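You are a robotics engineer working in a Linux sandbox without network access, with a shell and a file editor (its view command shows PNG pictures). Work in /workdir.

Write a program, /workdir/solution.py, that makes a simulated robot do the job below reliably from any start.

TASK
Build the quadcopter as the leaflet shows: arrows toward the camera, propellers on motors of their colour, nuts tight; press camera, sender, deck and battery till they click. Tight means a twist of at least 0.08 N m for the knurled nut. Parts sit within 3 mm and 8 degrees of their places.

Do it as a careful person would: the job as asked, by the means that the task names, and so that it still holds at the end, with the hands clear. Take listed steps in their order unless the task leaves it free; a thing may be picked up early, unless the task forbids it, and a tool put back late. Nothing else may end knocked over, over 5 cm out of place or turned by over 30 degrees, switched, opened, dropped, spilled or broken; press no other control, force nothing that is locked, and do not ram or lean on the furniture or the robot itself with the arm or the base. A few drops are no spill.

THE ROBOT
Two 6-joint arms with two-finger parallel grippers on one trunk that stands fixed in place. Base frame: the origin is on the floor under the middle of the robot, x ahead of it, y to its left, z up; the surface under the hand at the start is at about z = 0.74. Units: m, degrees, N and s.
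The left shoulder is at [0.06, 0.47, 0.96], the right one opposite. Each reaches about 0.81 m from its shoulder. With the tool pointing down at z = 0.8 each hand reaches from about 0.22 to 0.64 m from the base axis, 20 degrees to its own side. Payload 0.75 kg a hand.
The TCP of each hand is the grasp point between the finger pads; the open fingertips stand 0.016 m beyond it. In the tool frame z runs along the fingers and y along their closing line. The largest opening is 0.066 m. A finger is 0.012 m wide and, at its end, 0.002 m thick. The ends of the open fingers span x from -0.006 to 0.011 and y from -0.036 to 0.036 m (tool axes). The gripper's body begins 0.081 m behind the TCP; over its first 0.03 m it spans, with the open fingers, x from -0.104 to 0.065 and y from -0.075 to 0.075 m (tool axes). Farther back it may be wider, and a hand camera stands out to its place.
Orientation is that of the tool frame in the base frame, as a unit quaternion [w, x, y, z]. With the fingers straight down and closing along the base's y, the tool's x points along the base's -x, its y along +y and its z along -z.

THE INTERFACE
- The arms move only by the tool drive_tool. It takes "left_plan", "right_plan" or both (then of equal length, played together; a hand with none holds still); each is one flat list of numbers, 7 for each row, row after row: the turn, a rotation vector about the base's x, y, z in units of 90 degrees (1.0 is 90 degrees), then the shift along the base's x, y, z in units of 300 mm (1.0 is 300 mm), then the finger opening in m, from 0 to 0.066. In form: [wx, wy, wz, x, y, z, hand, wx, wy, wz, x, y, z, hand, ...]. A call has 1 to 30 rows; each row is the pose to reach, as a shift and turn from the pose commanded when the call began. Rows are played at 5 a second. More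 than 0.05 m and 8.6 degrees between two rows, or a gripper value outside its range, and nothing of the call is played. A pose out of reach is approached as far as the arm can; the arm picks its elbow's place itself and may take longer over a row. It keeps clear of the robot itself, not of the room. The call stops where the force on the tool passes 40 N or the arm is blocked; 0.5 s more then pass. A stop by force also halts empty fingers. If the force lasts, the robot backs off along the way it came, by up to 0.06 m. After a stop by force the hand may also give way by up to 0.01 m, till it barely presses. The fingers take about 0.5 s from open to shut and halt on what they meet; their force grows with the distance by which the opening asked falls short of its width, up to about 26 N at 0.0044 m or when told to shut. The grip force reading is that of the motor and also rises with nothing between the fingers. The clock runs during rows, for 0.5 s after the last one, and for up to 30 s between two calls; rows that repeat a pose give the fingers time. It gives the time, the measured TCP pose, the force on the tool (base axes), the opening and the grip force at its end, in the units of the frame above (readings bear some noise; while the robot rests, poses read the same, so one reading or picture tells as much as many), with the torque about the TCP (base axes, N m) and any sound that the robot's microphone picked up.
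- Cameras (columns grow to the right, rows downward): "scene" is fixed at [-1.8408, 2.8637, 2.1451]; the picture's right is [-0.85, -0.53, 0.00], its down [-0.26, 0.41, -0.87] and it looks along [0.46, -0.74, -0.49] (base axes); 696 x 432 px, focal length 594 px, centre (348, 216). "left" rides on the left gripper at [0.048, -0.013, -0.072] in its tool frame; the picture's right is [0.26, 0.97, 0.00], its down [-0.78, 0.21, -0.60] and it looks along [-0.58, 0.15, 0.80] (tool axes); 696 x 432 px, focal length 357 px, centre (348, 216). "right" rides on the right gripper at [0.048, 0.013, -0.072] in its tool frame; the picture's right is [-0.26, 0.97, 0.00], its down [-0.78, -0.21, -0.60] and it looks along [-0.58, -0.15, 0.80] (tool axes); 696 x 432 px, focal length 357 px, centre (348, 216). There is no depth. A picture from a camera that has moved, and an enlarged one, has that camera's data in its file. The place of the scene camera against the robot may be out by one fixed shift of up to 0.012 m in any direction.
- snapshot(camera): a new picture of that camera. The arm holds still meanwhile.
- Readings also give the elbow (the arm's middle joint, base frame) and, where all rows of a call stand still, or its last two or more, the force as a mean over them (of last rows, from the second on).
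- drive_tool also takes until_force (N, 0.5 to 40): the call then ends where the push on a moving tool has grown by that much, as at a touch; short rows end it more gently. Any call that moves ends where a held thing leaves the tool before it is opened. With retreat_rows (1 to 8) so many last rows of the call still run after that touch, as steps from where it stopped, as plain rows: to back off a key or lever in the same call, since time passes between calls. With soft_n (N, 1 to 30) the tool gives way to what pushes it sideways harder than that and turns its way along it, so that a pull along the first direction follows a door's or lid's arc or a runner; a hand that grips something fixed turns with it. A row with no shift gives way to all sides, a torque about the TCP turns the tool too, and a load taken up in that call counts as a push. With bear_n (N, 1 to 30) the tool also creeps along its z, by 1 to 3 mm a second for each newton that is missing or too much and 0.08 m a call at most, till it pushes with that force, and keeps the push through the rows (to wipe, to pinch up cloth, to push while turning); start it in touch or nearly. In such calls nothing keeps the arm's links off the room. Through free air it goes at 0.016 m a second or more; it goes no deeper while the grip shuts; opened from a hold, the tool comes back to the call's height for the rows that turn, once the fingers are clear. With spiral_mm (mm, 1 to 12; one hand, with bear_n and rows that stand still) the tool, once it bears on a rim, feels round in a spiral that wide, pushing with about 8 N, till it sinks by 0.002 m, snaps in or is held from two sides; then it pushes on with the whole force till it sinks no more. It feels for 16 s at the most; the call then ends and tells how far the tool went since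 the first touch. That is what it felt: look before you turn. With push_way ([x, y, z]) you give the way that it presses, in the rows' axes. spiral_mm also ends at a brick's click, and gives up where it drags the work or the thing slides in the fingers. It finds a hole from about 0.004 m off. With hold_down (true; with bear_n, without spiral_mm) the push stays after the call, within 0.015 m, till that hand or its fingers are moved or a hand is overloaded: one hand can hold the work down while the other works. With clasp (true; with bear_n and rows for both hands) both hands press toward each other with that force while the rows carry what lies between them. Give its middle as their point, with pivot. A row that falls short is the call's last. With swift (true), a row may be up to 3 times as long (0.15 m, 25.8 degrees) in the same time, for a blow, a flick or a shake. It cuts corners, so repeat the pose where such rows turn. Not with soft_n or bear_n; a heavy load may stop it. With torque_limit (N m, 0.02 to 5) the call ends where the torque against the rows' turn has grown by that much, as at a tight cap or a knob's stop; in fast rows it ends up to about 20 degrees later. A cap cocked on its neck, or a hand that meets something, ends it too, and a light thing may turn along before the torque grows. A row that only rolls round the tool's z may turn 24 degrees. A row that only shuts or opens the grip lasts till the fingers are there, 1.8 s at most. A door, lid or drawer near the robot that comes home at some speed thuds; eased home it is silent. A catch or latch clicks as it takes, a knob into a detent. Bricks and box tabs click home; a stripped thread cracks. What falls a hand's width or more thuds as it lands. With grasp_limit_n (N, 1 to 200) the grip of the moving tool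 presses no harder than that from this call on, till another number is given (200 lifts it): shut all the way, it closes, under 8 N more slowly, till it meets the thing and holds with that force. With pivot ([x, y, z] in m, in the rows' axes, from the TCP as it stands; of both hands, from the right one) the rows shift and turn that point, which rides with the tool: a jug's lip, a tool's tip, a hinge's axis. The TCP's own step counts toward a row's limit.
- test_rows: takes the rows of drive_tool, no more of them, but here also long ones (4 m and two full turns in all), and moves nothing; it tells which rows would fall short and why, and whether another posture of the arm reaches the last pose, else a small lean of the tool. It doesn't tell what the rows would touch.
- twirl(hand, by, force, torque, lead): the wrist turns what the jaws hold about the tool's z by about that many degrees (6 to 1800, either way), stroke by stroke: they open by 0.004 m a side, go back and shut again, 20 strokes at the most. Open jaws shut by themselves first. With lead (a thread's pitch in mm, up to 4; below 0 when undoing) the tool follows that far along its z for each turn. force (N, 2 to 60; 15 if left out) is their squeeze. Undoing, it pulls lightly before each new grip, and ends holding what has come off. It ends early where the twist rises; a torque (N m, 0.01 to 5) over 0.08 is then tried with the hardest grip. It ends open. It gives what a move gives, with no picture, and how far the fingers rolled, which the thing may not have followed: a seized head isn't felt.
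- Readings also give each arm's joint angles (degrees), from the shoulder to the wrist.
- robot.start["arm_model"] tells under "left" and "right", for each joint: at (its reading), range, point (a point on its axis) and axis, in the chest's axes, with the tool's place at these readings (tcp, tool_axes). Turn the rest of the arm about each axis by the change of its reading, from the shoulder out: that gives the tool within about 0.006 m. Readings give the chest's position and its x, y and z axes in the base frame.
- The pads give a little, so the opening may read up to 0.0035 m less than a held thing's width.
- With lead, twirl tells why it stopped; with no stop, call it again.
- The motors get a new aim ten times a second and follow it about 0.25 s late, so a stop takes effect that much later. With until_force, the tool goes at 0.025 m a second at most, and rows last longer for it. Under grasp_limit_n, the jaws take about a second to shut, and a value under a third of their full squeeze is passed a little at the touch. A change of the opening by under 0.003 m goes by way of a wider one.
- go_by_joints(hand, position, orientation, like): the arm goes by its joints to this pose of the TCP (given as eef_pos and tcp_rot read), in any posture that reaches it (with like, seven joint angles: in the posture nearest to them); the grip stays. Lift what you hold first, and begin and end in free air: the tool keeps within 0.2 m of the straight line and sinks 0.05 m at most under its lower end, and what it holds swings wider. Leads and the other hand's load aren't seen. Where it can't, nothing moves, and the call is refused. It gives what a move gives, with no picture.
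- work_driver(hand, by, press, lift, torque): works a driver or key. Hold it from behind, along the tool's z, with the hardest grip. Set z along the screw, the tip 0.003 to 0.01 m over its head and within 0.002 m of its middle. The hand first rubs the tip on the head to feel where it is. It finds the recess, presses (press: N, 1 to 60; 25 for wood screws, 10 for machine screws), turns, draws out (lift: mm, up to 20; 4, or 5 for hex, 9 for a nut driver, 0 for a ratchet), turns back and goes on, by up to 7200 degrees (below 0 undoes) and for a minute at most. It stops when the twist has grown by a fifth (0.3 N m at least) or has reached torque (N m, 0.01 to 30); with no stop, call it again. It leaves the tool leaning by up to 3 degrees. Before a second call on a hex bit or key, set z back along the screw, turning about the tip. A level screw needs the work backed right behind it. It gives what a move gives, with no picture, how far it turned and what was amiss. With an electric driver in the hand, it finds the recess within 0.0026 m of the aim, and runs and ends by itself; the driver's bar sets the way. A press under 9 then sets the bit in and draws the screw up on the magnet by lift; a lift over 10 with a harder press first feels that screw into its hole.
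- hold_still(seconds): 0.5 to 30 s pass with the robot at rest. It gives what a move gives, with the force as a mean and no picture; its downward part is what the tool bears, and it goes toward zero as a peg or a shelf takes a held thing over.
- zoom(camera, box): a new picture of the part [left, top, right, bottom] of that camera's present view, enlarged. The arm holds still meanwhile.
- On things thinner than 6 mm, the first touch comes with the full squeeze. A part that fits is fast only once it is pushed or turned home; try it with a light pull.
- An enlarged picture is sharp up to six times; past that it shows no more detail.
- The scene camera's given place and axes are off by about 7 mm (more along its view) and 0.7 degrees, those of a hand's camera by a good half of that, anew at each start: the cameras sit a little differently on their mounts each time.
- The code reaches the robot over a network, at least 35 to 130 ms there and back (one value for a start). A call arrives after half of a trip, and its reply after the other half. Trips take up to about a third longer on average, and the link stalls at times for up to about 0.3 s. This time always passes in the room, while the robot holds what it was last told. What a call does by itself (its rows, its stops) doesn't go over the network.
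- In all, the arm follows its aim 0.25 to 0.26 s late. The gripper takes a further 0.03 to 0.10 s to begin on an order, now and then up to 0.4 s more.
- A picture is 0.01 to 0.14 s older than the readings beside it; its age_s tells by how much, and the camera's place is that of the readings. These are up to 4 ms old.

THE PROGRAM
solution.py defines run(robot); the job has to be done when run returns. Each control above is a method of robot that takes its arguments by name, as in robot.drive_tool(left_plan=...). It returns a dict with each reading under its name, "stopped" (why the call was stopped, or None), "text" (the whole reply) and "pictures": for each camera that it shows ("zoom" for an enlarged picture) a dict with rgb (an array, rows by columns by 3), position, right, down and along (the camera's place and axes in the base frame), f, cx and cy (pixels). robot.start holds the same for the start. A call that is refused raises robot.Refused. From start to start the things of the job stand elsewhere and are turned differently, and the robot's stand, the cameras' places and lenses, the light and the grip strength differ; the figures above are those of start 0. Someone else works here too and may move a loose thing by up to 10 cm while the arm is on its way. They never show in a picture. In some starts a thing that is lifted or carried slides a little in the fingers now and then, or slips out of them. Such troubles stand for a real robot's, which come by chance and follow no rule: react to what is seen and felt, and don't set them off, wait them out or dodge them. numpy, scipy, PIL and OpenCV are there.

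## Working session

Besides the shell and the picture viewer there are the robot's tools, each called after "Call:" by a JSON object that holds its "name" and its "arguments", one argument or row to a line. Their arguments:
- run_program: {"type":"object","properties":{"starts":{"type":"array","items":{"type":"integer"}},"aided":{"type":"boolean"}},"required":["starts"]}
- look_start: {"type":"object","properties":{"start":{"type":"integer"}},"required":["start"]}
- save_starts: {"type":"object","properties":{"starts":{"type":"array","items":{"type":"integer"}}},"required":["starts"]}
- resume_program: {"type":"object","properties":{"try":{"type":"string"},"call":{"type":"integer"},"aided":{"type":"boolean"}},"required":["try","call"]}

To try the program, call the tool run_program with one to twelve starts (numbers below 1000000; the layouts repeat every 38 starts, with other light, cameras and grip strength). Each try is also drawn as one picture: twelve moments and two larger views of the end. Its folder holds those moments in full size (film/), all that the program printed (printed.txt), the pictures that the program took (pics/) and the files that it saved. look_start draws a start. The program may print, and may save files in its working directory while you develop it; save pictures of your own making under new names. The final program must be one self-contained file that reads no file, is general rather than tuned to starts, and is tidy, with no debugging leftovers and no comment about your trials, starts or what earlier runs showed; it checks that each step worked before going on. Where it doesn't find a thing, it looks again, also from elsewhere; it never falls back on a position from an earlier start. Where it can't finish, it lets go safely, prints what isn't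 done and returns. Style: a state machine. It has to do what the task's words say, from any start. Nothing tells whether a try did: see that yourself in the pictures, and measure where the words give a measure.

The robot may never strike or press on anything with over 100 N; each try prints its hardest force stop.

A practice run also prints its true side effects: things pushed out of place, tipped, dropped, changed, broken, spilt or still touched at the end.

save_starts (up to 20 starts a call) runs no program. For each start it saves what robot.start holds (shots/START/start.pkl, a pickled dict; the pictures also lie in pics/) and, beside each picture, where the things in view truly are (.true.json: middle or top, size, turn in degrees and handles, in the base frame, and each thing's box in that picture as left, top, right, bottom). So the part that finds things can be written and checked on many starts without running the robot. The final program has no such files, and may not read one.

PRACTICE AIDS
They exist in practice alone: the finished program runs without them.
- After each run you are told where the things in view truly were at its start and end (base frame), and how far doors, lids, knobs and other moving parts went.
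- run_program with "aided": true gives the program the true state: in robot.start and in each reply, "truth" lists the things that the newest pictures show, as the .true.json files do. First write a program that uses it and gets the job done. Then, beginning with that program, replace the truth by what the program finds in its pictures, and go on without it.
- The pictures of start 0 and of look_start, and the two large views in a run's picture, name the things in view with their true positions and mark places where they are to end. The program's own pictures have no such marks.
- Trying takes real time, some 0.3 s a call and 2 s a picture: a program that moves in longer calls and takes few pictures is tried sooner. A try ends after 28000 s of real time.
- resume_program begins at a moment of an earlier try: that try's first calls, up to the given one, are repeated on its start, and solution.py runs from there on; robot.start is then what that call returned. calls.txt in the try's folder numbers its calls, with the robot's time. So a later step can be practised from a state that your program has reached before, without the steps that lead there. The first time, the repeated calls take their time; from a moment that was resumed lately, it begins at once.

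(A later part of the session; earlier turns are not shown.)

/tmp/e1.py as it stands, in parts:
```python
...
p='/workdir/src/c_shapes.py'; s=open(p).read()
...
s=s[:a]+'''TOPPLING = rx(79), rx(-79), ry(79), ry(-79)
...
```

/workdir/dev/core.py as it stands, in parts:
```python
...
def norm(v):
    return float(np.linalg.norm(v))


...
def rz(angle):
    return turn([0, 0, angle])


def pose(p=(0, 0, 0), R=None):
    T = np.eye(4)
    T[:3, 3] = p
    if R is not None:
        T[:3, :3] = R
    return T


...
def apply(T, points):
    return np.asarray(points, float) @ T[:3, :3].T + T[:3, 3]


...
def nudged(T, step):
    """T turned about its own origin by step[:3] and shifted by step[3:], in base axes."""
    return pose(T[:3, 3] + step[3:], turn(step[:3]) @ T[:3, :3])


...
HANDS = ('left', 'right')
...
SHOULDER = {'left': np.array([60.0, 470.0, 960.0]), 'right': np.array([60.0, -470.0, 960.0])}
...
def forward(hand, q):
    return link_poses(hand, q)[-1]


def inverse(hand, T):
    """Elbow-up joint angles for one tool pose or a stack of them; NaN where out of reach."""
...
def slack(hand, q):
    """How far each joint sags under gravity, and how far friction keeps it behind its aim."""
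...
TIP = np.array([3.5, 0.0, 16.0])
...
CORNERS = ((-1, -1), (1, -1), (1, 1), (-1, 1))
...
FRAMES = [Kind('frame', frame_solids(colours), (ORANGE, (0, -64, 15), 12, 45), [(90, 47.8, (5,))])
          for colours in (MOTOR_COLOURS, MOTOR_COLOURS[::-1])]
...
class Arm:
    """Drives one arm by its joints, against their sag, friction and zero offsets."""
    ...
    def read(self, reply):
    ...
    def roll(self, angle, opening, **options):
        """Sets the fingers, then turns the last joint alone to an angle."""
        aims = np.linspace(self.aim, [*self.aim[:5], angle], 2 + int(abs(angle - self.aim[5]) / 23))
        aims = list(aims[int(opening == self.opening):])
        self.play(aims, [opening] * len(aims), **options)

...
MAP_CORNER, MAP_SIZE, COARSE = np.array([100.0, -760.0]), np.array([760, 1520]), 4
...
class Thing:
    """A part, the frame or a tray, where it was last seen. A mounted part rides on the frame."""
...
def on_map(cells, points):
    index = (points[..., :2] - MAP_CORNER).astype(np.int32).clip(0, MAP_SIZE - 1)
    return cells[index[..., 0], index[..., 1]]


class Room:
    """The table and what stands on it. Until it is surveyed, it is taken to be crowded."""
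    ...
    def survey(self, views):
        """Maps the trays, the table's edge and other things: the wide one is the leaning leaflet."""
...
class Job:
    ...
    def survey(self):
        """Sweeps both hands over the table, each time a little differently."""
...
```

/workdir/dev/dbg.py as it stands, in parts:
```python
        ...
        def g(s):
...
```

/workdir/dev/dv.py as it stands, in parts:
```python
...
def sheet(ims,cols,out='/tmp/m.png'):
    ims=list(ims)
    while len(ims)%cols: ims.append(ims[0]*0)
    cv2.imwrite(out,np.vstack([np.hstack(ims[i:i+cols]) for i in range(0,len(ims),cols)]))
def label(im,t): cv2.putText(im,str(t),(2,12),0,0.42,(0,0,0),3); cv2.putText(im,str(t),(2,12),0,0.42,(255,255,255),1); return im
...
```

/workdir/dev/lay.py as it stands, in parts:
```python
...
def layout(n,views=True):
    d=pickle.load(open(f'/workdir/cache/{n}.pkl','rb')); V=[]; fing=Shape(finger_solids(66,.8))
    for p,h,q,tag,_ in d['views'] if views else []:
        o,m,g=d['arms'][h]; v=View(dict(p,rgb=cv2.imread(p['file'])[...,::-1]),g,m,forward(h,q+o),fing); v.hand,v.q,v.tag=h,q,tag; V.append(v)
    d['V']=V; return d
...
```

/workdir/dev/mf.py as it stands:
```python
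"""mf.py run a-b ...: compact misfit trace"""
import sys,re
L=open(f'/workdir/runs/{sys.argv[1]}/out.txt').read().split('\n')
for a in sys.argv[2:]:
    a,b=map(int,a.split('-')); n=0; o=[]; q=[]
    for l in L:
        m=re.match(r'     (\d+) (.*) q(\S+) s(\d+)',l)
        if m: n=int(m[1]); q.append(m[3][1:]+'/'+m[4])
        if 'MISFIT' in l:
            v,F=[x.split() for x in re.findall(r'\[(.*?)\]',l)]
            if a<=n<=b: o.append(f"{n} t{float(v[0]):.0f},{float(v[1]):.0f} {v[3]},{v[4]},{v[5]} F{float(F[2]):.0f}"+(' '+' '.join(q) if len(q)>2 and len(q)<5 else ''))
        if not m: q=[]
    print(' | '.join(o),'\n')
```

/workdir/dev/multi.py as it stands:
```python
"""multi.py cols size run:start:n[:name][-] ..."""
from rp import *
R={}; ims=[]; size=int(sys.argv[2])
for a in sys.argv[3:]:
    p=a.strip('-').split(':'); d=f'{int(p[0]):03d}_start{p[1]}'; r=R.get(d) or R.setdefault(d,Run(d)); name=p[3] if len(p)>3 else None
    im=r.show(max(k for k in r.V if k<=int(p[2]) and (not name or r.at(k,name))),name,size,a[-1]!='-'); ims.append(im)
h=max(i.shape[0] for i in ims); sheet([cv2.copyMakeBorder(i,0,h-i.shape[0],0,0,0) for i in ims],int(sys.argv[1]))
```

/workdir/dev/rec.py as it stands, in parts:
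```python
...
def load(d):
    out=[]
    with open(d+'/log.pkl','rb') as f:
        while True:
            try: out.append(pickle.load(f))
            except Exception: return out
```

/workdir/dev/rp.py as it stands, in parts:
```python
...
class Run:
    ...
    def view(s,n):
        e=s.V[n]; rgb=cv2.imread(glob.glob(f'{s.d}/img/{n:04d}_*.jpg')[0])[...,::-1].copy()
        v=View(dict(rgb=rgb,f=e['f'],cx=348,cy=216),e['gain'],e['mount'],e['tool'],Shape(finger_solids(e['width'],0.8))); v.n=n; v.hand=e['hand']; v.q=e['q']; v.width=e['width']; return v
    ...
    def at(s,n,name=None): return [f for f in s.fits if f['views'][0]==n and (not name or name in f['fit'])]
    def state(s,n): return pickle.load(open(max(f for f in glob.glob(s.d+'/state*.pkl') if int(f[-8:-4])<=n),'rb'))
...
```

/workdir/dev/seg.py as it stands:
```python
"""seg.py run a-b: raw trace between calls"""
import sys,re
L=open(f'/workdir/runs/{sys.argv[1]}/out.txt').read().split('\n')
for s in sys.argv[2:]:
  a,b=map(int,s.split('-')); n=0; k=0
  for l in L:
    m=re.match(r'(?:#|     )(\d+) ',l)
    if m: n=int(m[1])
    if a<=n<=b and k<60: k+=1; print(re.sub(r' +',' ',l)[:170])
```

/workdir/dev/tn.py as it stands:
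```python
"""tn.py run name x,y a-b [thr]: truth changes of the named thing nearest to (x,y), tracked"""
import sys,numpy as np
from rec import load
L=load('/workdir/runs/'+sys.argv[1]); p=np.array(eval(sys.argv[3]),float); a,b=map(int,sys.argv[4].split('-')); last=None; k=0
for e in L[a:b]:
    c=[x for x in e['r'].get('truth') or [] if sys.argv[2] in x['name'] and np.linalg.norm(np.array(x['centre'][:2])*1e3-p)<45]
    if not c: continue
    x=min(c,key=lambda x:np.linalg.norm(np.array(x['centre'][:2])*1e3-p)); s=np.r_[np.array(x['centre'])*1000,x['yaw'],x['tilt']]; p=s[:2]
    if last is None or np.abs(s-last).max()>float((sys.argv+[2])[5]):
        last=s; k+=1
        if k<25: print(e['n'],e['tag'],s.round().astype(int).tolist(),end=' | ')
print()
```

View /tmp/m.png

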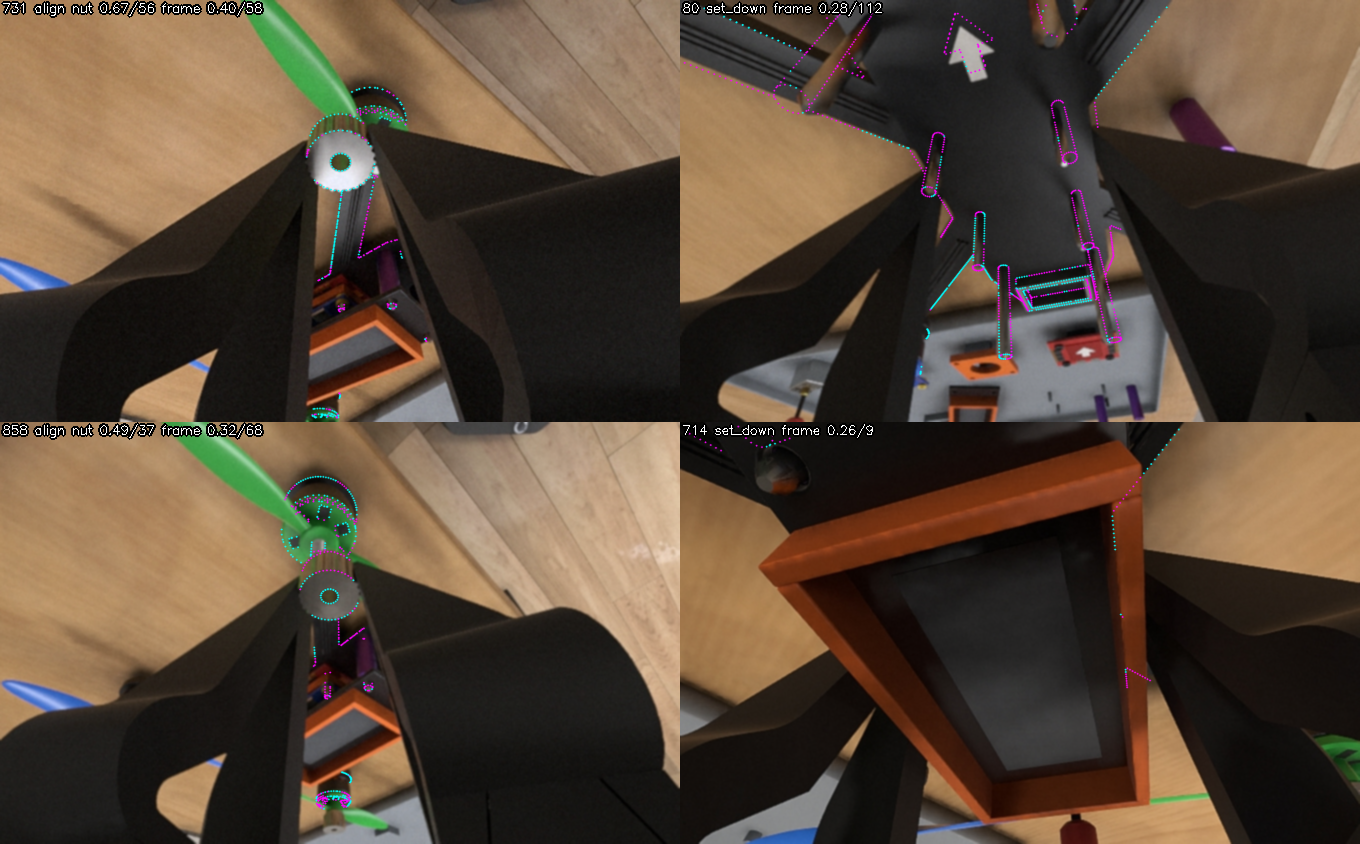

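```bash
cd /workdir; cat src/i_plan.py
```

```text
# ---------------------------------------------------------------------------- planning

REGRASP, FRAME_MOVE, EASY_REACH = 4.0, 8.0, 572.0
FINGER_ROOM = ((13, 3, 0.0), (8, 1, 1.5), (5, 0, 5.0), (3, 0, 9.0))

Move = namedtuple('Move', 'cost thing hand grasp start start_gap goal goal_gap index dragged step',
                  defaults=(False, None))


class Planner:
    """Chooses the next pick and place.

    A leaning tool, tight room, each regrasp and a tool pose that has failed before add cost.
    """

    def __init__(self, room, hands):
        self.room, self.hands, self.failures = room, hands, []

    @staticmethod
    def finger_room(tools, width, heights):
        """For each tool pose, the cost of the room round it and how far the fingers may open."""
        cost, gap = np.full(len(tools), np.inf), np.zeros(len(tools))
        for extra, margin, price in FINGER_ROOM:
            tips, fingers, body = gripper_points(width + 2 * margin + 2, width + extra)
            for which in np.array_split(np.flatnonzero(np.isinf(cost)), 1 + len(tools) // 500):
                for points, aside, over in ((tips, 0, -1.8), (fingers, 2, margin), (body, 7, margin)):
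                    which = which[heights.clearance(apply_all(tools[which], points), margin + aside) > over]
                cost[which], gap[which] = price, extra
        return cost, gap

    def ways(self, symmetries, grasps, poses, heights, care=1.0):
        """Cost, finger gap and best symmetry of each grasp, for each pose of a part and each hand."""
        tools = poses[:, None, None] @ symmetries[:, None] @ np.array([g.T for g in grasps])
        widths = np.broadcast_to([g.width for g in grasps], tools.shape[:3])
        tilt, roll = np.degrees(np.arccos(np.clip([-tools[..., 2, 2], tools[..., 2, 1]], -1, 1)))
        level = (tilt < 63) & (np.abs(roll - 90) < 40)
        cost, gap = np.full((2, *tilt.shape), np.inf), np.zeros(tilt.shape)
        for own, hand in zip(cost, self.hands):
            q = hand.joints_for(tools[level])
            strain = 0.002 * np.abs(q[:, 5]) + 3 * ramp(q[:, 2], 46, 24) ** 2 + ramp(np.abs(q[:, 5]), 155, 169)
            reached = hand.reaches(tools[level]) & hand.reaches(raised(tools[level], 50))
            own[level] = np.where(reached, strain, np.inf)
        for width in {g.width for g in grasps}:
            which = np.isfinite(cost).any(0) & (widths == width)
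            price, gap[which] = self.finger_room(tools[which], width, heights)
            cost[:, which] += price
        cost += care * (tilt / 20) ** 2 + ((roll - 90) / 15) ** 2 + [g.cost / 2 for g in grasps]
        for T in self.failures:
            cost += 6 * (np.linalg.norm((tools - T) * [30, 30, 30, 1], axis=(3, 4)) < 25)
        best = cost.argmin(2)
        gap = gap[np.arange(len(poses))[:, None], best, np.arange(len(grasps))]
        return np.array([cost.min(2), gap, best]).transpose(0, 2, 1, 3)

    def ease(self, kind, poses, heights):
        """The cost of the best grasp on a part, for each of some poses."""
        return self.ways(kind.symmetries, kind.grasps, poses, heights)[0].min((1, 2), initial=np.inf)

    def spots(self, part, heights, rests=()):
        """Free places to set a part down, upright or as it lies: between the hands and near it."""
        kind, side = part.kind, np.sign(part.T[1, 3])
        grid = np.array([(x, y, 0.0) for x in range(250, 600, 14) for y in range(-448, 449, 14)])
        grid[:, 2] = self.room.floor(grid)
        between = np.max([np.linalg.norm(grid - SHOULDER[hand], axis=1) for hand in HANDS], 0)
        near = np.linalg.norm(grid - [380, 250 * side, TABLE], axis=1)
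        rests = rests or [R for R in kind.rests if R[2, 2] > 0.9 or R is kind.rest(part.T)]
        poses = []
        for R in [R for rest in rests for R in kind.turns(rest, 30)]:
            middle = R @ kind.shape.middle * [1, 1, 0] + (kind.shape.corners @ R[2]).min() * UP
            points = kind.shape.points @ R.T - middle
            if 0.1 < R[2, 2] < 0.5:
                points = points - points[:, 2:] * R[:, 2]
            points = grid[:, None] + points
            free = (heights.under(points, 10) <= grid[:, 2:]).all(1)
            free &= on_map(self.room.bare, points - [15, 0, 0]).all(1)
            for distance, count in ((between, 6), (near, 3)):
                left = free.copy()
                for _ in range(count):
                    if left.any():
                        point = grid[left][distance[left].argmin()]
                        left &= np.linalg.norm(grid - point, axis=1) > 30
                        poses.append(pose(point - middle, R))
        return np.array(poses).reshape(-1, 4, 4)

    def transfer(self, thing, goals, heights, extra=0.0, care=1.0, grasps=()):
        """The first move of the cheapest way to bring a thing to one of the goals, or None."""
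        symmetries = thing.kind.symmetries
        holder = [hand for hand in self.hands if hand.load is thing]
        grasps = (grasps or thing.kind.grasps) + [
            Grasp(inv(raised(hand.hold, 2.5)), hand.held_width, 0) for hand in holder]
        start = self.ways(symmetries, grasps, thing.T[None], heights)[:, 0]
        for hand in holder:
            start[0] = np.inf
            start[:, self.hands.index(hand), -1] = 0
        if np.isinf(start[0]).all():
            return None
        ends, extra = self.ways(symmetries, grasps, goals, heights, care), extra + np.zeros(len(goals))
        if (start[0] + ends[0]).min(initial=np.inf) > REGRASP + 1 and thing is not self.room.frame:
            spots = self.spots(thing, heights)
            stops = self.ways(symmetries, grasps, spots, heights)
            onward = (ends[0] + extra[:, None, None]).min(0, initial=np.inf)
            for _ in range(2):
                rest = (stops[0] + onward).min((1, 2)) + REGRASP
                onward = np.minimum(onward, (stops[0] + rest[:, None, None]).min(0, initial=np.inf))
            goals, ends, extra = np.r_[goals, spots], np.hstack([ends, stops]), np.r_[extra, rest]
        total = start[0] + ends[0] + extra[:, None, None]
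        if not np.isfinite(total).any():
            return None
        index, hand, grasp = np.unravel_index(total.argmin(), total.shape)
        (_, start_gap, first), (_, goal_gap, last) = start[:, hand, grasp], ends[:, index, hand, grasp]
        first, last = symmetries[[int(first), int(last)]]
        return Move(total.min(), thing, self.hands[hand], grasps[grasp]._replace(T=last @ grasps[grasp].T),
                    thing.T @ first @ inv(last), start_gap, goals[index], goal_gap, index)

    def mounting(self, steps, without=()):
        """The cheapest move toward one of some steps of the same kind, or None."""
        frame = self.room.frame.T
        steps = [step for step in steps if step.kind is not NUT or any(
            hand.reaches(raised(frame @ step.seat @ grasp_pose(yaw, 0, 4), 15), 42)
            for hand in self.hands for yaw in (0, 180))]
        goals = np.array([frame @ step.seat for step in steps]).reshape(-1, 4, 4)
        parts = self.room.loose(steps[0].kind) if steps else []
        parts = [hand.load for hand in self.hands if hand.load in parts] or parts
        moves = [self.transfer(part, goals, self.room.heights([part, *without]), care=3) for part in parts]
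        move = min(filter(None, moves), key=lambda move: move.cost, default=None)
        return move._replace(step=steps[move.index]) if move and move.index < len(steps) else move

    def clearing(self, part, keep_free=()):
        """A move that takes a loose part to a free spot where it can be picked up again, or None."""
        others = [thing for thing in self.room.things() if thing is not part]
        later = Heights(self.room.ground, others + list(keep_free))
        spots = self.spots(part, later)
        distance = np.linalg.norm(spots[:, :2, 3] - part.T[:2, 3], axis=1)
        extra = distance / 100 + 9 * (distance < 50) * bool(keep_free)
        return self.transfer(part, spots, self.room.heights([part]),
                             extra + self.ease(part.kind, spots, later).clip(0, 20))

    def righting(self, part):
        """A move toward turning a part that lies upside down or on its side on to an end, or None."""
        kind, heights, rest = part.kind, self.room.heights([part]), part.kind.rest(part.T)
        if not kind.ends or any(rest[2] @ R[2] > 0.9 for R in (np.eye(3), *kind.ends)):
            return None
        return self.transfer(part, self.spots(part, heights, kind.ends), heights,
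                             grasps=kind.turnovers(rest))

    def sparing(self, steps):
        """A move that takes away a loose part that the propellers would shut in, or None."""
        room = self.room
        blades = [Thing(step.kind.shape, room.frame.T @ step.seat) for step in steps
                  if {step.kind, steps[0].kind} <= set(PROPELLERS.values())]
        for part in room.loose():
            if any(norm(blade.middle - part.middle) < 110 + part.shape.radius for blade in blades):
                now = room.heights([part])
                costs = [self.ease(part.kind, part.T[None], h)[0] for h in (now, Heights(now.cells, blades))]
                move = costs[1] > costs[0] + REGRASP and self.clearing(part, blades)
                if move:
                    return move
        return None

    def unblocking(self, steps):
        """A move that takes away the neighbour that is in the way of the next step, or None."""
        for part in self.room.loose(steps[0].kind):
            for other in self.room.loose():
                gap = norm(other.middle - part.middle) - other.shape.radius - part.shape.radius
                if other is not part and gap < 60 and self.mounting(steps, [other]):
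                    move = self.clearing(other, [part])
                    if move:
                        return move
        return None

    def effort(self, places, steps):
        """A rough cost of the coming steps, for each place of the frame."""
        total = np.zeros(len(places))
        for order, step in enumerate(steps):
            costs, reaches = [], []
            for hand in HANDS:
                out = ((places @ step.seat)[:, :3, 3] - SHOULDER[hand]) * [1, 1, 0]
                reaches.append(np.linalg.norm(out, axis=1) - EASY_REACH)
                along = [np.abs((unit(out) * (places[:, :3, :3] @ rz(yaw)[:, 0])).sum(1))
                         for hold in step.kind.holds
                         for yaw in range(hold[0], hold[0] + 180, step.kind.period or 15)]
                sine = reaches[-1] / (215 * np.max(along, 0) + 1)
                far = [norm((part.middle - SHOULDER[hand])[:2]) > 640
                       for part in self.room.loose(step.kind)] or [0]
                costs.append(2 * (np.degrees(np.arcsin(sine.clip(0, 1))) / 20) ** 2
                             + 5 * np.mean(far) + 0.3 * ramp(reaches[-1], -40, 0))
            unturnable = 12 * (step.kind is NUT) * (np.min(reaches, 0) > 0)
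            total += 0.9 ** order * np.minimum(np.min(costs, 0) + unturnable, 14)
        return total

    def frame_places(self):
        """The places where the frame could stand if no loose part were in the way."""
        room, frame = self.room, self.room.frame
        points = room.points_of(frame)
        points = points[np.abs(points[:, :2]).max(1) > 75][::2]
        feet = np.array([(x, y, 0.0) for x, y in MOTORS])
        fixed, places = Heights(room.ground, room.trays), []
        grid = np.array([pose([x, y, TABLE]) for x in range(300, 561, 10) for y in range(-300, 301, 12)])
        for yaw in range(0, 360, 10):
            row = grid @ pose(R=rz(yaw))
            row = row[on_map(room.bare, apply_all(row, feet) - [24, 0, 0]).all(1)]
            places.append(row[fixed.clearance(apply_all(row, points), 9) > -1])
        return np.concatenate(places)

    def blocking(self, thing, places):
        """Which loose parts are in the way of a thing, for each of some places."""
        shadow = Heights(0 * self.room.ground, self.room.with_riders(thing))
        back, loose = thing.T @ np.linalg.inv(places), self.room.loose()
        blocked = np.zeros((len(places), len(loose)), bool)
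        for column, part in zip(blocked.T, loose):
            if part is not thing:
                column[:] = shadow.under(apply_all(back @ part.T, part.shape.points), 12).max(1) > TABLE
        return blocked

    def making_room(self, move, places):
        """The move itself if these places are free for its thing, else one that clears them."""
        thing = move.thing
        parts = itertools.compress(self.room.loose(), self.blocking(thing, places).any(0))
        ghosts = [Thing(rider.shape, shifted(place @ inv(thing.T) @ rider.T, [7 * i, 7 * j, 0]))
                  for place in places for rider in self.room.with_riders(thing) for i, j in CORNERS]
        moves = [self.clearing(part, ghosts) for part in parts] + [move]
        return moves[0] if all(moves) else None

    def relocating(self, steps, ready, needed):
        """A move toward a place of the frame that is better, or one that works at all, or None."""
        room, frame, here = self.room, self.room.frame, self.room.frame.T
        places = self.frame_places()
        blocked = self.blocking(frame, places)
        in_hand = any(hand.load is frame for hand in self.hands)
        extra = (self.effort(places, steps) + (1000 if in_hand else 5) * blocked.sum(1)
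                 + np.linalg.norm((places - here) @ np.diag([40, 0, 0, 1]), axis=(1, 2)) / 200)
        limit = np.inf if needed else self.effort(here[None], steps)[0] - FRAME_MOVE
        for _ in range(6):
            best = np.argsort(extra)[:400]
            best = best[extra[best] < limit]
            move = self.transfer(frame, places[best], room.heights(room.assembly()), extra[best])
            if not move or move.cost > limit:
                return self.dragging(frame) if len(best) and not move and not in_hand else None
            place = places[best[move.index]]
            in_the_way = list(itertools.compress(room.loose(), blocked[best[move.index]]))
            room.put(frame, place)
            works = (not ready or any(part.kind is ready[0].kind for part in in_the_way)
                     or self.mounting(ready, in_the_way))
            room.put(frame, here)
            move = works and self.making_room(move, place[None])
            if move:
                return move
            extra[np.linalg.norm((places - place) @ [100, 0, 0, 1], axis=1) < 35] = np.inf
        return None

    def dragging(self, thing):
        """A move that slides a thing that no hand can lift toward the robot, and tips it if it
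        stands on edge, or None."""
        room, kind, fixed = self.room, thing.kind, self.room.trays
        heights, plain = room.heights(room.with_riders(thing)), np.eye(4)[None]
        if np.isfinite(self.ease(kind, thing.T[None], heights)[0]):
            return None
        fixed = Heights(room.ground, fixed if thing is room.frame else fixed + room.assembly())
        tip = np.r_[38 * unit(np.cross(thing.T[:3, 2], UP)), 0, 0, 0] * (kind.slant(thing.T) > 40)
        lanes = [np.array([nudged(thing.T, part * (tip + np.r_[0, 0, 0, length * rz(angle)[:, 0]]))
                           for part in (0.3, 0.6, 1)])
                 for angle in range(105, 256, 15) for length in (25, 45, 70)]
        lanes = [lane for lane in lanes
                 if fixed.clearance(apply_all(lane, room.points_of(thing)), 3).min() > -3 - 3 * tip.any()]
        tugs = kind.tugs(thing.T)
        costs = self.ways(plain, tugs, thing.T[None], heights)[0, 0].min(0)
        tugs, moves = [tugs[i] for i in np.argsort(costs)[:60]], []
        for index, lane in enumerate(lanes):
            cost, gap, _ = self.ways(plain, tugs, np.r_[thing.T[None], lane], heights)
            total = (cost[0] + cost[1:].max(0) + 5 * self.blocking(thing, lane).any(0).sum()
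                     + min(self.ease(kind, lane[2:], fixed)[0], 20 - norm(lane[2] - thing.T) / 20))
            hand, tug = np.unravel_index(total.argmin(), total.shape)
            if np.isfinite(total.min()):
                moves.append(Move(total.min(), thing, self.hands[hand], tugs[tug], thing.T,
                                  gap[0, hand, tug], lane[2], gap[3, hand, tug], index, True))
        move = min(moves, key=lambda move: move.cost, default=None)
        return move and self.making_room(move, lanes[move.index])

    def dropping(self, load):
        """A move that frees the hand, or None."""
        return self.relocating([], [], True) if load is self.room.frame else self.clearing(load)

    def plan(self, steps):
        """The next move for the steps that are still to do, or None."""
        kind = steps[0].kind
        ready = [step for step in steps if step.kind is kind and not step.part]
        for hand in self.hands:
            if hand.load is self.room.frame:
                return self.relocating(steps, [], True)
            if hand.load:
                worth_trying = hand.load.kind is kind and hand.tries < 2
                return worth_trying and self.mounting(ready) or self.clearing(hand.load)

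        def for_any_part(way):
            return next(filter(None, map(way, self.room.loose(kind))), None)

        return (self.relocating(steps, ready, False) or self.sparing(steps) or self.mounting(ready)
                or for_any_part(self.righting) or self.unblocking(ready) or for_any_part(self.dragging)
                or self.relocating(steps, ready, True))
```

```bash
cd /workdir/dev; python seg.py 023_start29 834-868 | grep -v frame; python tn.py 023_start29 battery 618,0 834-880; python multi.py 3 450 23:29:835 23:29:842 23:29:848 23:29:857 23:29:863 23:29:869
```

```text
#834 choose 2507s
MOVE battery right cost 32.7 tilt 35 35 gaps 13.0 13.0 from [622.6 -20.2 739.7] to [587.6 -80.8 739.7] drag
#836 approach 2516s
 837 battery q0.51 s210 [ 1.1 -0.2 0.7 1.2 0.9 -2.9]
#838 grasp 2521s
 839 battery q0.46 s344 [-0.8 0. -0.7 -0.4 -0.1 0.5]
 842 battery q0.46 s151 [ 0.3 -0.5 0.7 0.2 0. 0. ]
#844 drag 2529s
#847 search 2535s
#855 choose 2557s
MOVE battery left cost 49.7 tilt 45 45 gaps 13.0 13.0 from [646.5 14.6 740.2] to [597. -34.9 740.2] drag
#856 approach 2565s
 857 battery q0.44 s177 [-0.3 2.1 -0.8 1.6 -0.4 -2.1]
#858 grasp 2571s
 859 battery q0.30 s224 [ 0.7 -0.5 0.7 -0.8 1.1 0.9]
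 863 battery q0.33 s113 [ 0. 0. 0.7 1.4 -1.9 -0.3]
#865 drag 2580s
#868 search 2587s
834 choose [618, -12, 755, 0, 0] | 843 grasp [643, 22, 755, 0, 0] | 864 grasp [659, 2, 755, 3, 0] | 
```

View /tmp/m.png

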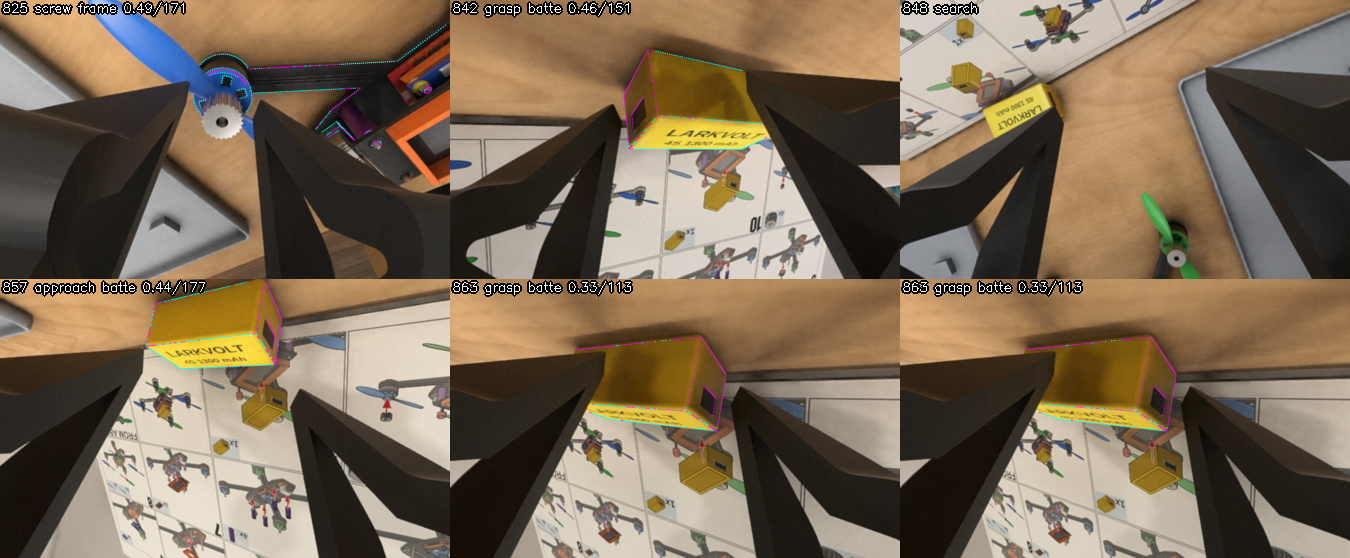

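```bash
cd /workdir/dev
python seg.py 023_start4 274-280; python seg.py 023_start2 517-530; python mf.py 023_start3 1037-1075;  python tn.py 023_start16 battery 500,200 1-960 3;  python multi.py 3 450 23:4:278 23:2:521 23:2:527 23:3:1050 23:7:804 23:16:949
```

```text
#274 choose 692s
MOVE standoff left cost 0.4 tilt 5 5 gaps 13.0 13.0 from [582.2 338.2 742.7] to [423.7 -4.8 750.4] seat
#275 approach 698s
 276 standoff q0.52 s70 [-0.1 0.1 -4.5 0.3 0.7 -0. ]
#277 grasp 705s
 278 standoff q0.49 s114 [-0.3 0.3 2.3 0.3 -0.1 -0.4]
GRASP: stopped in row 9 (left hand): the force on the tool passed its limit at 40 N (the readings are from after the stop); the commanded pose is now the measured one
#280 recover 746s
#517 choose 1277s
MOVE blue propeller left cost 2.3 tilt 10 10 gaps 13.0 13.0 from [445.7 0.4 739.4] to [437.6 52.2 770.8] seat
#518 approach 1283s
 519 blue propeller q0.84 s275 [-0.2 -0. -0.2 0.1 1. 0.1]
 519 frame q0.55 s418 [ 0.1 0.2 -0.1 -0.4 0.9 -0.7]
#520 grasp 1290s
 521 blue propeller q0.76 s515 [ 0.1 -0.1 0. 0.2 0.3 0.1]
 525 blue propeller q0.69 s236 [-0.2 -0. -0. 0.3 -0.2 -0. ]
 527 blue propeller q0.75 s266 [ 0. 0. 0. -0. 0. 0.1]
GRASP: the fingers did not get round the blue propeller
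#528 recover 1301s
#530 choose 1304s
MOVE blue propeller left cost 2.1 tilt 10 10 gaps 13.0 13.0 from [446.3 1.6 739.8] to [437.6 52.9 769.3] seat
#530 approach 1305s
1037 t-0,-0 1.8,-0.1,-10.2 F-1 | 1039 t-1,-0 2.,-0.5,-6.3 F1 | 1041 t-1,-0 1.8,-0.4,-6.3 F3 | 1043 t-1,-0 1.4,-0.5,-6.3 F8 | 1045 t-0,-0 0.1,-0.1,-6.1 F9 | 1047 t-0,-1 0.7,0.1,-6. F4 | 1049 t-1,-1 0.5,0.2,-6. F4 | 1051 t-1,-1 0.3,0.2,-6. F5 | 1053 t-1,-1 1.6,-1.1,-6.2 F5 | 1055 t-1,-1 1.3,-0.7,-6.5 F2 | 1057 t-1,-1 0.7,0.1,-6.2 F5 | 1059 t-1,-0 1.,0.,-5.8 F10 | 1062 t-0,-0 0.6,-3.3,-15.7 F-2 .45/153 .56/75 .44/153 .59/77 | 1064 t0,-0 -1.,0.7,-10. F-0 | 1066 t0,-1 1.1,-1.,-6.9 F-0 | 1068 t-1,-1 1.4,-0.9,-5.9 F4 | 1070 t-1,-1 1.4,-0.8,-6. F4 | 1072 t-1,-1 -2.1,-0.1,-1.3 F-1 | 1074 t-2,-2 -2.1,0.1,0.3 F1 
```

View /tmp/m.png

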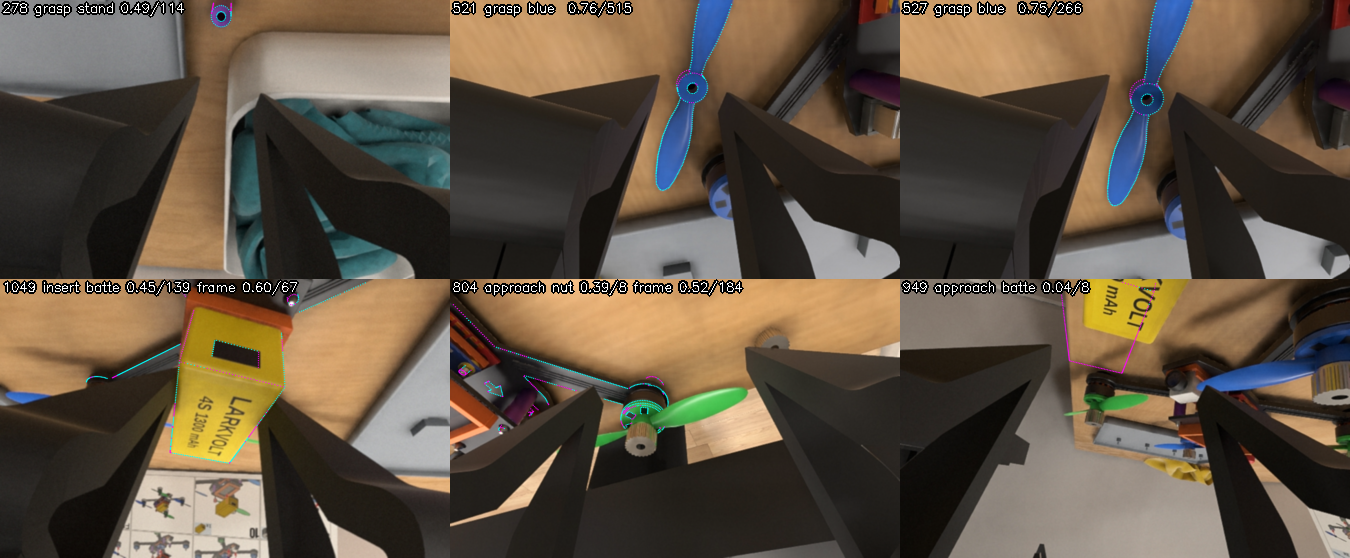

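```bash
cd /workdir/dev; python - <<'E' 2>&1 | head -60
from rp import *
np.set_printoptions(precision=1,suppress=True,linewidth=200)
r=Run('023_start4'); L=r.log
for n in range(275,282):
    x=L[n]['r']
    if 'left_width' in x: print(n,L[n]['tag'],np.array(x['left_eef_pos'])*1e3,x['left_contact_force'])
print([(t['name'],t['centre'],t['size'],t['yaw']) for t in L[278]['r']['truth'] if 'standoff' in t['name'] or 'tub' in t['name'] or 'cloth' in t['name'] or 'rag' in t['name']])
v=r.view(278); print(v.tool); s=r.state(276); g=s['ground']
i,j=((np.array([582,338])-MAP_CORNER)//4).astype(int)
for row in g[i-14:i+22:2,j-20:j+30:1]: print(''.join('#' if c else '.' for c in row))
r=Run('023_start2'); L=r.log
for n in(521,525,527): print(n,r.V[n]['tool'][:3,3],apply(r.V[n]['tool'],TIP),r.at(n)[0]['T'][:3,3],L[n-1]['r']['left_contact_force'])
E
```

```text
275 approach [588.3 338.7 826.2] [-5.8, 0.8, 11.6]
277 grasp [604.7 343.  826. ] [-13.9, 5.4, 32.4]
279 grasp [611.1 340.3 827.3] [2.4, 0.2, 4.3]
280 recover [610.7 339.5 827.5] [1.7, 0.0, 1.7]
281 recover [608.6 339.8 838.1] [0.3, -0.3, -3.1]
[('purple standoff', [0.587, 0.338, 0.754], [0.01, 0.01, 0.028], -86.0), ('purple standoff', [0.393, -0.007, 0.765], [0.01, 0.01, 0.028], 133.0), ('white laundry tub', [0.721, 0.449, 0.775], [0.25, 0.2, 0.07], 3.0)]
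[[ -1.    0.2   0.1 599.8]
 [  0.2   1.   -0.  344.1]
 [ -0.1   0.   -1.  827.4]
 [  0.    0.    0.    1. ]]
..................................................
..................................................
..................................................
..................................................
..................................................
..................................................
..................................................
..................................................
.................................#################
.................................#################
................................##################
...............................###################
.............................#####################
............................######################
............................######################
...........................#######################
...........................#######################
...........................#######################
521 [450.9   6.5 775.1] [447.9   1.  760. ] [446.    1.8 739.8] [-7.2, 7.5, 1.2]
525 [448.5   8.  755.4] [445.4   2.6 740.3] [446.3   1.6 739.7] [-5.6, 6.9, 0.3]
527 [451.4   4.1 764.6] [448.5  -1.5 749.5] [446.3   1.6 739.8] [2.7, -2.2, -1.4]
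```

```bash
cd /workdir/dev; cat > t_band.py <<'E'
from rp import *
np.set_printoptions(precision=2,suppress=True,linewidth=200)
DATA={}
for d in sorted(glob.glob('/workdir/runs/023_start*')):
  L=load(d)
  for h in HANDS:
    class R: start=L[0]['r']
    a=Arm(R,h); A=None; rows=[]
    for e in L[1:]:
        x=e['r']; kw=e['kw']
        if e['name']=='go_by_joints' and kw['hand']==h:
            A=pose(np.array(kw['position'])*1e3,Rotation.from_quat(np.roll(kw['orientation'],-1)).as_matrix()); a.read(x)
        elif h+'_plan' in kw:
            q0=a.q.copy(); a.read(x); P=np.reshape(kw[h+'_plan'],(-1,7))
            if A is None: continue
            aims=[inverse(h,nudged(A,np.r_[p[:3]*90,p[3:6]*300])) for p in P]; a0=inverse(h,A); A=forward(h,aims[-1])
            if x['stopped']: A=None; continue
            if norm(P[-1,:6])>1e-9: rows.append((e['n'],e['tag'],q0,a.q.copy(),np.array([a0]+aims)))
    DATA[d[14:],h]=rows
    out=[];res=[]
    for j in range(6):
        X=[];Y=[]
        for n,tag,q0,q,aims in rows:
            if tag not in('grasp','approach','carry','align','calibrate','search'): continue
            st=np.diff(aims[:,j]); 
            if abs(q[j]-q0[j])<0.5 or len(set(np.sign(st[-4:])))>1 or abs(st[-4:].sum())<1: continue
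            sag,band=slack(h,q); X.append([1,-np.sign(st[-1])*band[j]]); Y.append(q[j]-aims[-1,j]-sag[j])
        if len(Y)<8: out.append(np.nan); res.append(np.nan); continue
        c=np.linalg.lstsq(np.array(X),np.array(Y),rcond=None)[0]; out.append(c[1]); res.append(1.48*np.median(np.abs(np.array(X)@c-Y)))
    print(d[-2:],h[0],len(rows),np.array(out),np.array(res))
pickle.dump(DATA,open('/tmp/band.pkl','wb'))
E
python t_band.py 2>&1 | tail -22
```

```text
10 l 215 [0.5  1.2  1.01 1.03 0.54 1.05] [0.21 0.24 0.39 0.2  0.38 0.22]
10 r 271 [-0.17  1.08  0.93  1.12  0.93  0.82] [0.22 0.23 0.55 0.17 0.37 0.31]
14 l 318 [0.03 1.08 1.27 1.21 1.35 1.35] [0.11 0.24 0.73 0.31 0.44 0.34]
14 r 304 [0.59 1.16 1.25 1.36 0.97 1.38] [0.18 0.38 0.42 0.21 0.32 0.25]
16 l 256 [0.89 0.98 0.34 1.3  0.76 1.28] [0.21 0.34 0.61 0.19 0.4  0.25]
16 r 285 [-0.96  1.13  1.71  0.88  0.56  0.76] [0.16 0.38 0.81 0.17 0.42 0.24]
t2 l 296 [0.1  0.99 1.39 0.64 1.23 0.98] [0.19 0.37 0.65 0.25 0.39 0.26]
t2 r 340 [0.52 1.02 1.39 1.15 0.93 0.96] [0.18 0.25 0.38 0.37 0.3  0.36]
29 l 261 [0.21 1.03 1.18 1.53 1.12 0.87] [0.19 0.14 0.23 0.23 0.23 0.32]
29 r 322 [-0.73  1.02 -0.02  2.13  0.31  1.76] [0.11 0.41 0.99 0.44 0.63 0.45]
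t3 l 294 [0.02 1.   0.82 1.39 1.26 0.86] [0.25 0.33 0.54 0.25 0.44 0.23]
t3 r 289 [-0.51  1.12  1.29  1.38  0.7   1.27] [0.21 0.27 0.52 0.18 0.33 0.24]
31 l 303 [-0.84  1.11  1.45  1.03  0.66  0.9 ] [0.13 0.23 0.56 0.22 0.29 0.25]
31 r 302 [0.6  1.02 0.96 1.01 1.04 1.44] [0.17 0.2  0.35 0.28 0.25 0.23]
t4 l 174 [-0.33  1.15  1.    0.76  0.89  0.64] [0.17 0.32 0.59 0.21 0.33 0.25]
t4 r 312 [-0.78  1.07  1.06  1.29  0.73  0.81] [0.18 0.47 0.71 0.11 0.32 0.23]
t6 l 301 [-0.9   1.07  1.1   1.52  0.59  1.1 ] [0.24 0.28 0.51 0.15 0.34 0.26]
t6 r 214 [2.13 1.05 1.5  1.5  0.69 1.23] [0.28 0.23 0.33 0.18 0.33 0.26]
t7 l 223 [-0.24  1.    1.1   0.92  1.01  1.09] [0.1  0.17 0.32 0.13 0.29 0.24]
t7 r 238 [-0.26  1.1   1.07  1.03  0.89  1.31] [0.12 0.2  0.2  0.17 0.22 0.21]
```

```bash
cd /workdir/dev; cat lay.py | head -40; sed -n 60,150p ../src/b_solids.py | grep -n "def \|class " ; ls cache | head -5; ls *.py | tr '\n' ' '
```

```text
from dv import *
def rundir(n): return [d for d in glob.glob(f'/workdir/runs/01[6-9]_start{n}')][0]
def truths(L):
    out=[]
    for e in L:
        for t in e['r'].get('truth',[]):
            if 'centre' in t and not any(o['name']==t['name'] and norm(np.subtract(o['centre'],t['centre']))<.004 for o in out): out.append(t)
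    return out
def cache(n):
    run=rundir(n); R=FakeRobot(run); arms={h:Arm(R,h) for h in HANDS}; C=Calibration(arms); S=list(shots(run)); info=[]
    for h,a in arms.items():
        a.mount=find_mount(h,R.start['pictures'][h])[1]; a.gain=white_balance([R.start['pictures'][h]['rgb']])
    for e,h,r in S:
        a=arms[h]; a.read(r); v=View(pic(e),a.gain,a.mount,a.tool,Shape(finger_solids(66,.8))); v.hand,v.q=h,a.q
        f,sw=find_frame(v,spread(3,10,50,10))
        if f.quality<.3 and e['tag']=='calib': f=locate(FRAMES[0].shape,[C.place()],[v],spread(2,3,10,5),15)
        if f.quality>.3:
            if not C.places: C.new_place(f.T)
            C.add(v,f); C.solve()
        info.append((list(e['r']['pictures'].values())[0],h,a.q,e['tag'],f.quality))
    d=dict(views=info,arms={h:(a.offsets,a.mount,a.gain) for h,a in arms.items()},F=C.place(),truth=truths(load(run)),misses=np.array(C.misses))
    pickle.dump(d,open(f'/workdir/cache/{n}.pkl','wb')); return d
def layout(n,views=True):
    d=pickle.load(open(f'/workdir/cache/{n}.pkl','rb')); V=[]; fing=Shape(finger_solids(66,.8))
    for p,h,q,tag,_ in d['views'] if views else []:
        o,m,g=d['arms'][h]; v=View(dict(p,rgb=cv2.imread(p['file'])[...,::-1]),g,m,forward(h,q+o),fing); v.hand,v.q,v.tag=h,q,tag; V.append(v)
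    d['V']=V; return d
if __name__=='__main__':
    for n in map(int,sys.argv[1:]):
        d=cache(n); print(n,len(d['truth']),len(d['misses']),np.std(d['misses'],0),flush=True)
12:    def hit(self, eye, rays):
25:    def distance(self, points):
31:def prism(outline, low, high, material, traced=True, T=np.eye(4)):
35:def box(x, y, half_x, half_y, low, high, material, traced=True, T=np.eye(4)):
40:def rod(x, y, radius, low, high, material, traced=True, T=np.eye(4)):
44:def hole(x, y, radius, z):
48:def arrow(tip, neck, tail, head, stem, z):
53:class Shape:
56:    def __init__(self, solids):
66:    def points(self):
72:    def edges(self, eye):
78:    def cast(self, T, eye, rays):
build.py cases.py core.py dbg.py dv.py ed.py exp.py exp_survey.py fs.py harness.py kin.py lay.py mf.py models.py mont.py multi.py parts.py rec.py rp.py seg.py sm.py t_a.py t_band.py t_bat.py t_depth.py t_det.py t_det2.py t_det_sum.py t_flip.py t_grip.py t_hyp.py t_lost.py t_lp.py t_map.py t_miss.py t_nut.py t_plan.py t_q.py t_rank.py t_screw.py t_see.py t_show.py t_small.py t_thr.py t_why.py tn.py tr.py ls: cannot access 'cache': No such file or directory
```

```bash
cd /workdir/dev; cat > t_tub.py <<'E'
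from lay import *
from scipy.ndimage import distance_transform_edt as edt
import core
ims=[]
for n in map(int,sys.argv[1:]):
    d=layout(n); room=Room(); room.frame=Thing(FRAMES[0].shape,d['F'],FRAMES[0]); room.survey(d['V']); g=room.ground>0; out=[]
    D=edt(~g)-edt(g); im=cv2.cvtColor(np.uint8(np.minimum(room.ground,127)*2),cv2.COLOR_GRAY2BGR)
    for t in d['truth']:
        c=np.array(t['centre'])*1e3; s=np.array(t['size'])*500; T=pose(c,rz(t.get('yaw',0)))
        if any(k in t['name'] for k in('tub','duster')):
            C=apply(T,[(i*s[0],j*s[1],0) for i,j in CORNERS]); P=np.concatenate([np.linspace(a,b,30)[3:-3] for a,b in zip(C,np.roll(C,1,0))])
            P=P[np.min([np.linalg.norm((P-SHOULDER[h])[:,:2],axis=1) for h in HANDS],0)<740]
            cv2.polylines(im,[np.int32((C[:,:2]-MAP_CORNER)[:,::-1])],True,(0,0,255),3)
            if len(P): out.append(f"{t['name'][-6:]} h{2*s[2]:.0f} {np.percentile(on_map(D,P),[10,50,90,100]).round()}")
        elif max(s)<70: cv2.circle(im,np.int32((c[:2]-MAP_CORNER)[::-1]).tolist(),8,(0,255,0),-1)
    print(n,*out,flush=True); cv2.imwrite(f'/tmp/tub{n}.png',label(cv2.resize(im,None,fx=.22,fy=.22,interpolation=cv2.INTER_AREA),str(n)))
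E
(python t_tub.py $(seq 0 2 23) > /tmp/a.txt 2>&1 & python t_tub.py $(seq 1 2 23) > /tmp/b.txt 2>&1; wait); sort -n /tmp/a.txt /tmp/b.txt | head -40; python -c "
from dv import *
sheet([cv2.imread(f'/tmp/tub{n}.png') for n in range(24)],4)"
```

```text
                                            ~^^^^^^^^
                                            ~^^^^^^^^
    c=np.array(t['centre'])*1e3; s=np.array(t['size'])*500; T=pose(c,rz(t.get('yaw',0)))
    c=np.array(t['centre'])*1e3; s=np.array(t['size'])*500; T=pose(c,rz(t.get('yaw',0)))
  File "/workdir/dev/t_tub.py", line 9, in <module>
  File "/workdir/dev/t_tub.py", line 9, in <module>
KeyError: 'size'
KeyError: 'size'
Traceback (most recent call last):
Traceback (most recent call last):[ WARN:0@0.930] global loadsave.cpp:275 findDecoder imread_('/tmp/tub0.png'): can't open/read file: check file path/integrity
[ WARN:0@0.930] global loadsave.cpp:275 findDecoder imread_('/tmp/tub1.png'): can't open/read file: check file path/integrity
[ WARN:0@0.930] global loadsave.cpp:275 findDecoder imread_('/tmp/tub2.png'): can't open/read file: check file path/integrity
[ WARN:0@0.930] global loadsave.cpp:275 findDecoder imread_('/tmp/tub3.png'): can't open/read file: check file path/integrity
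[ WARN:0@0.930] global loadsave.cpp:275 findDecoder imread_('/tmp/tub4.png'): can't open/read file: check file path/integrity
[ WARN:0@0.930] global loadsave.cpp:275 findDecoder imread_('/tmp/tub5.png'): can't open/read file: check file path/integrity
[ WARN:0@0.930] global loadsave.cpp:275 findDecoder imread_('/tmp/tub6.png'): can't open/read file: check file path/integrity
[ WARN:0@0.930] global loadsave.cpp:275 findDecoder imread_('/tmp/tub7.png'): can't open/read file: check file path/integrity
[ WARN:0@0.930] global loadsave.cpp:275 findDecoder imread_('/tmp/tub8.png'): can't open/read file: check file path/integrity
[ WARN:0@0.930] global loadsave.cpp:275 findDecoder imread_('/tmp/tub9.png'): can't open/read file: check file path/integrity
[ WARN:0@0.930] global loadsave.cpp:275 findDecoder imread_('/tmp/tub10.png'): can't open/read file: check file path/integrity
[ WARN:0@0.930] global loadsave.cpp:275 findDecoder imread_('/tmp/tub11.png'): can't open/read file: check file path/integrity
[ WARN:0@0.930] global loadsave.cpp:275 findDecoder imread_('/tmp/tub12.png'): can't open/read file: check file path/integrity
[ WARN:0@0.930] global loadsave.cpp:275 findDecoder imread_('/tmp/tub13.png'): can't open/read file: check file path/integrity
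[ WARN:0@0.930] global loadsave.cpp:275 findDecoder imread_('/tmp/tub14.png'): can't open/read file: check file path/integrity
[ WARN:0@0.930] global loadsave.cpp:275 findDecoder imread_('/tmp/tub15.png'): can't open/read file: check file path/integrity
[ WARN:0@0.930] global loadsave.cpp:275 findDecoder imread_('/tmp/tub16.png'): can't open/read file: check file path/integrity
[ WARN:0@0.930] global loadsave.cpp:275 findDecoder imread_('/tmp/tub17.png'): can't open/read file: check file path/integrity
[ WARN:0@0.930] global loadsave.cpp:275 findDecoder imread_('/tmp/tub18.png'): can't open/read file: check file path/integrity
[ WARN:0@0.930] global loadsave.cpp:275 findDecoder imread_('/tmp/tub19.png'): can't open/read file: check file path/integrity
[ WARN:0@0.930] global loadsave.cpp:275 findDecoder imread_('/tmp/tub20.png'): can't open/read file: check file path/integrity
[ WARN:0@0.930] global loadsave.cpp:275 findDecoder imread_('/tmp/tub21.png'): can't open/read file: check file path/integrity
[ WARN:0@0.930] global loadsave.cpp:275 findDecoder imread_('/tmp/tub22.png'): can't open/read file: check file path/integrity
[ WARN:0@0.930] global loadsave.cpp:275 findDecoder imread_('/tmp/tub23.png'): can't open/read file: check file path/integrity
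Traceback (most recent call last):
  File "<string>", line 3, in <module>
    sheet([cv2.imread(f'/tmp/tub{n}.png') for n in range(24)],4)
    ~~~~~^^^^^^^^^^^^^^^^^^^^^^^^^^^^^^^^^^^^^^^^^^^^^^^^^^^^^^^
  File "/workdir/dev/dv.py", line 34, in sheet
    cv2.imwrite(out,np.vstack([np.hstack(ims[i:i+cols]) for i in range(0,len(ims),cols)]))
    ~~~~~~~~~~~^^^^^^^^^^^^^^^^^^^^^^^^^^^^^^^^^^^^^^^^^^^^^^^^^^^^^^^^^^^^^^^^^^^^^^^^^^^
cv2.error: OpenCV(4.12.0) :-1: error: (-5:Bad argument) in function 'imwrite'
> Overload resolution failed:
>  - img data type = object is not supported
>  - Expected Ptr<cv::UMat> for argument 'img'
```

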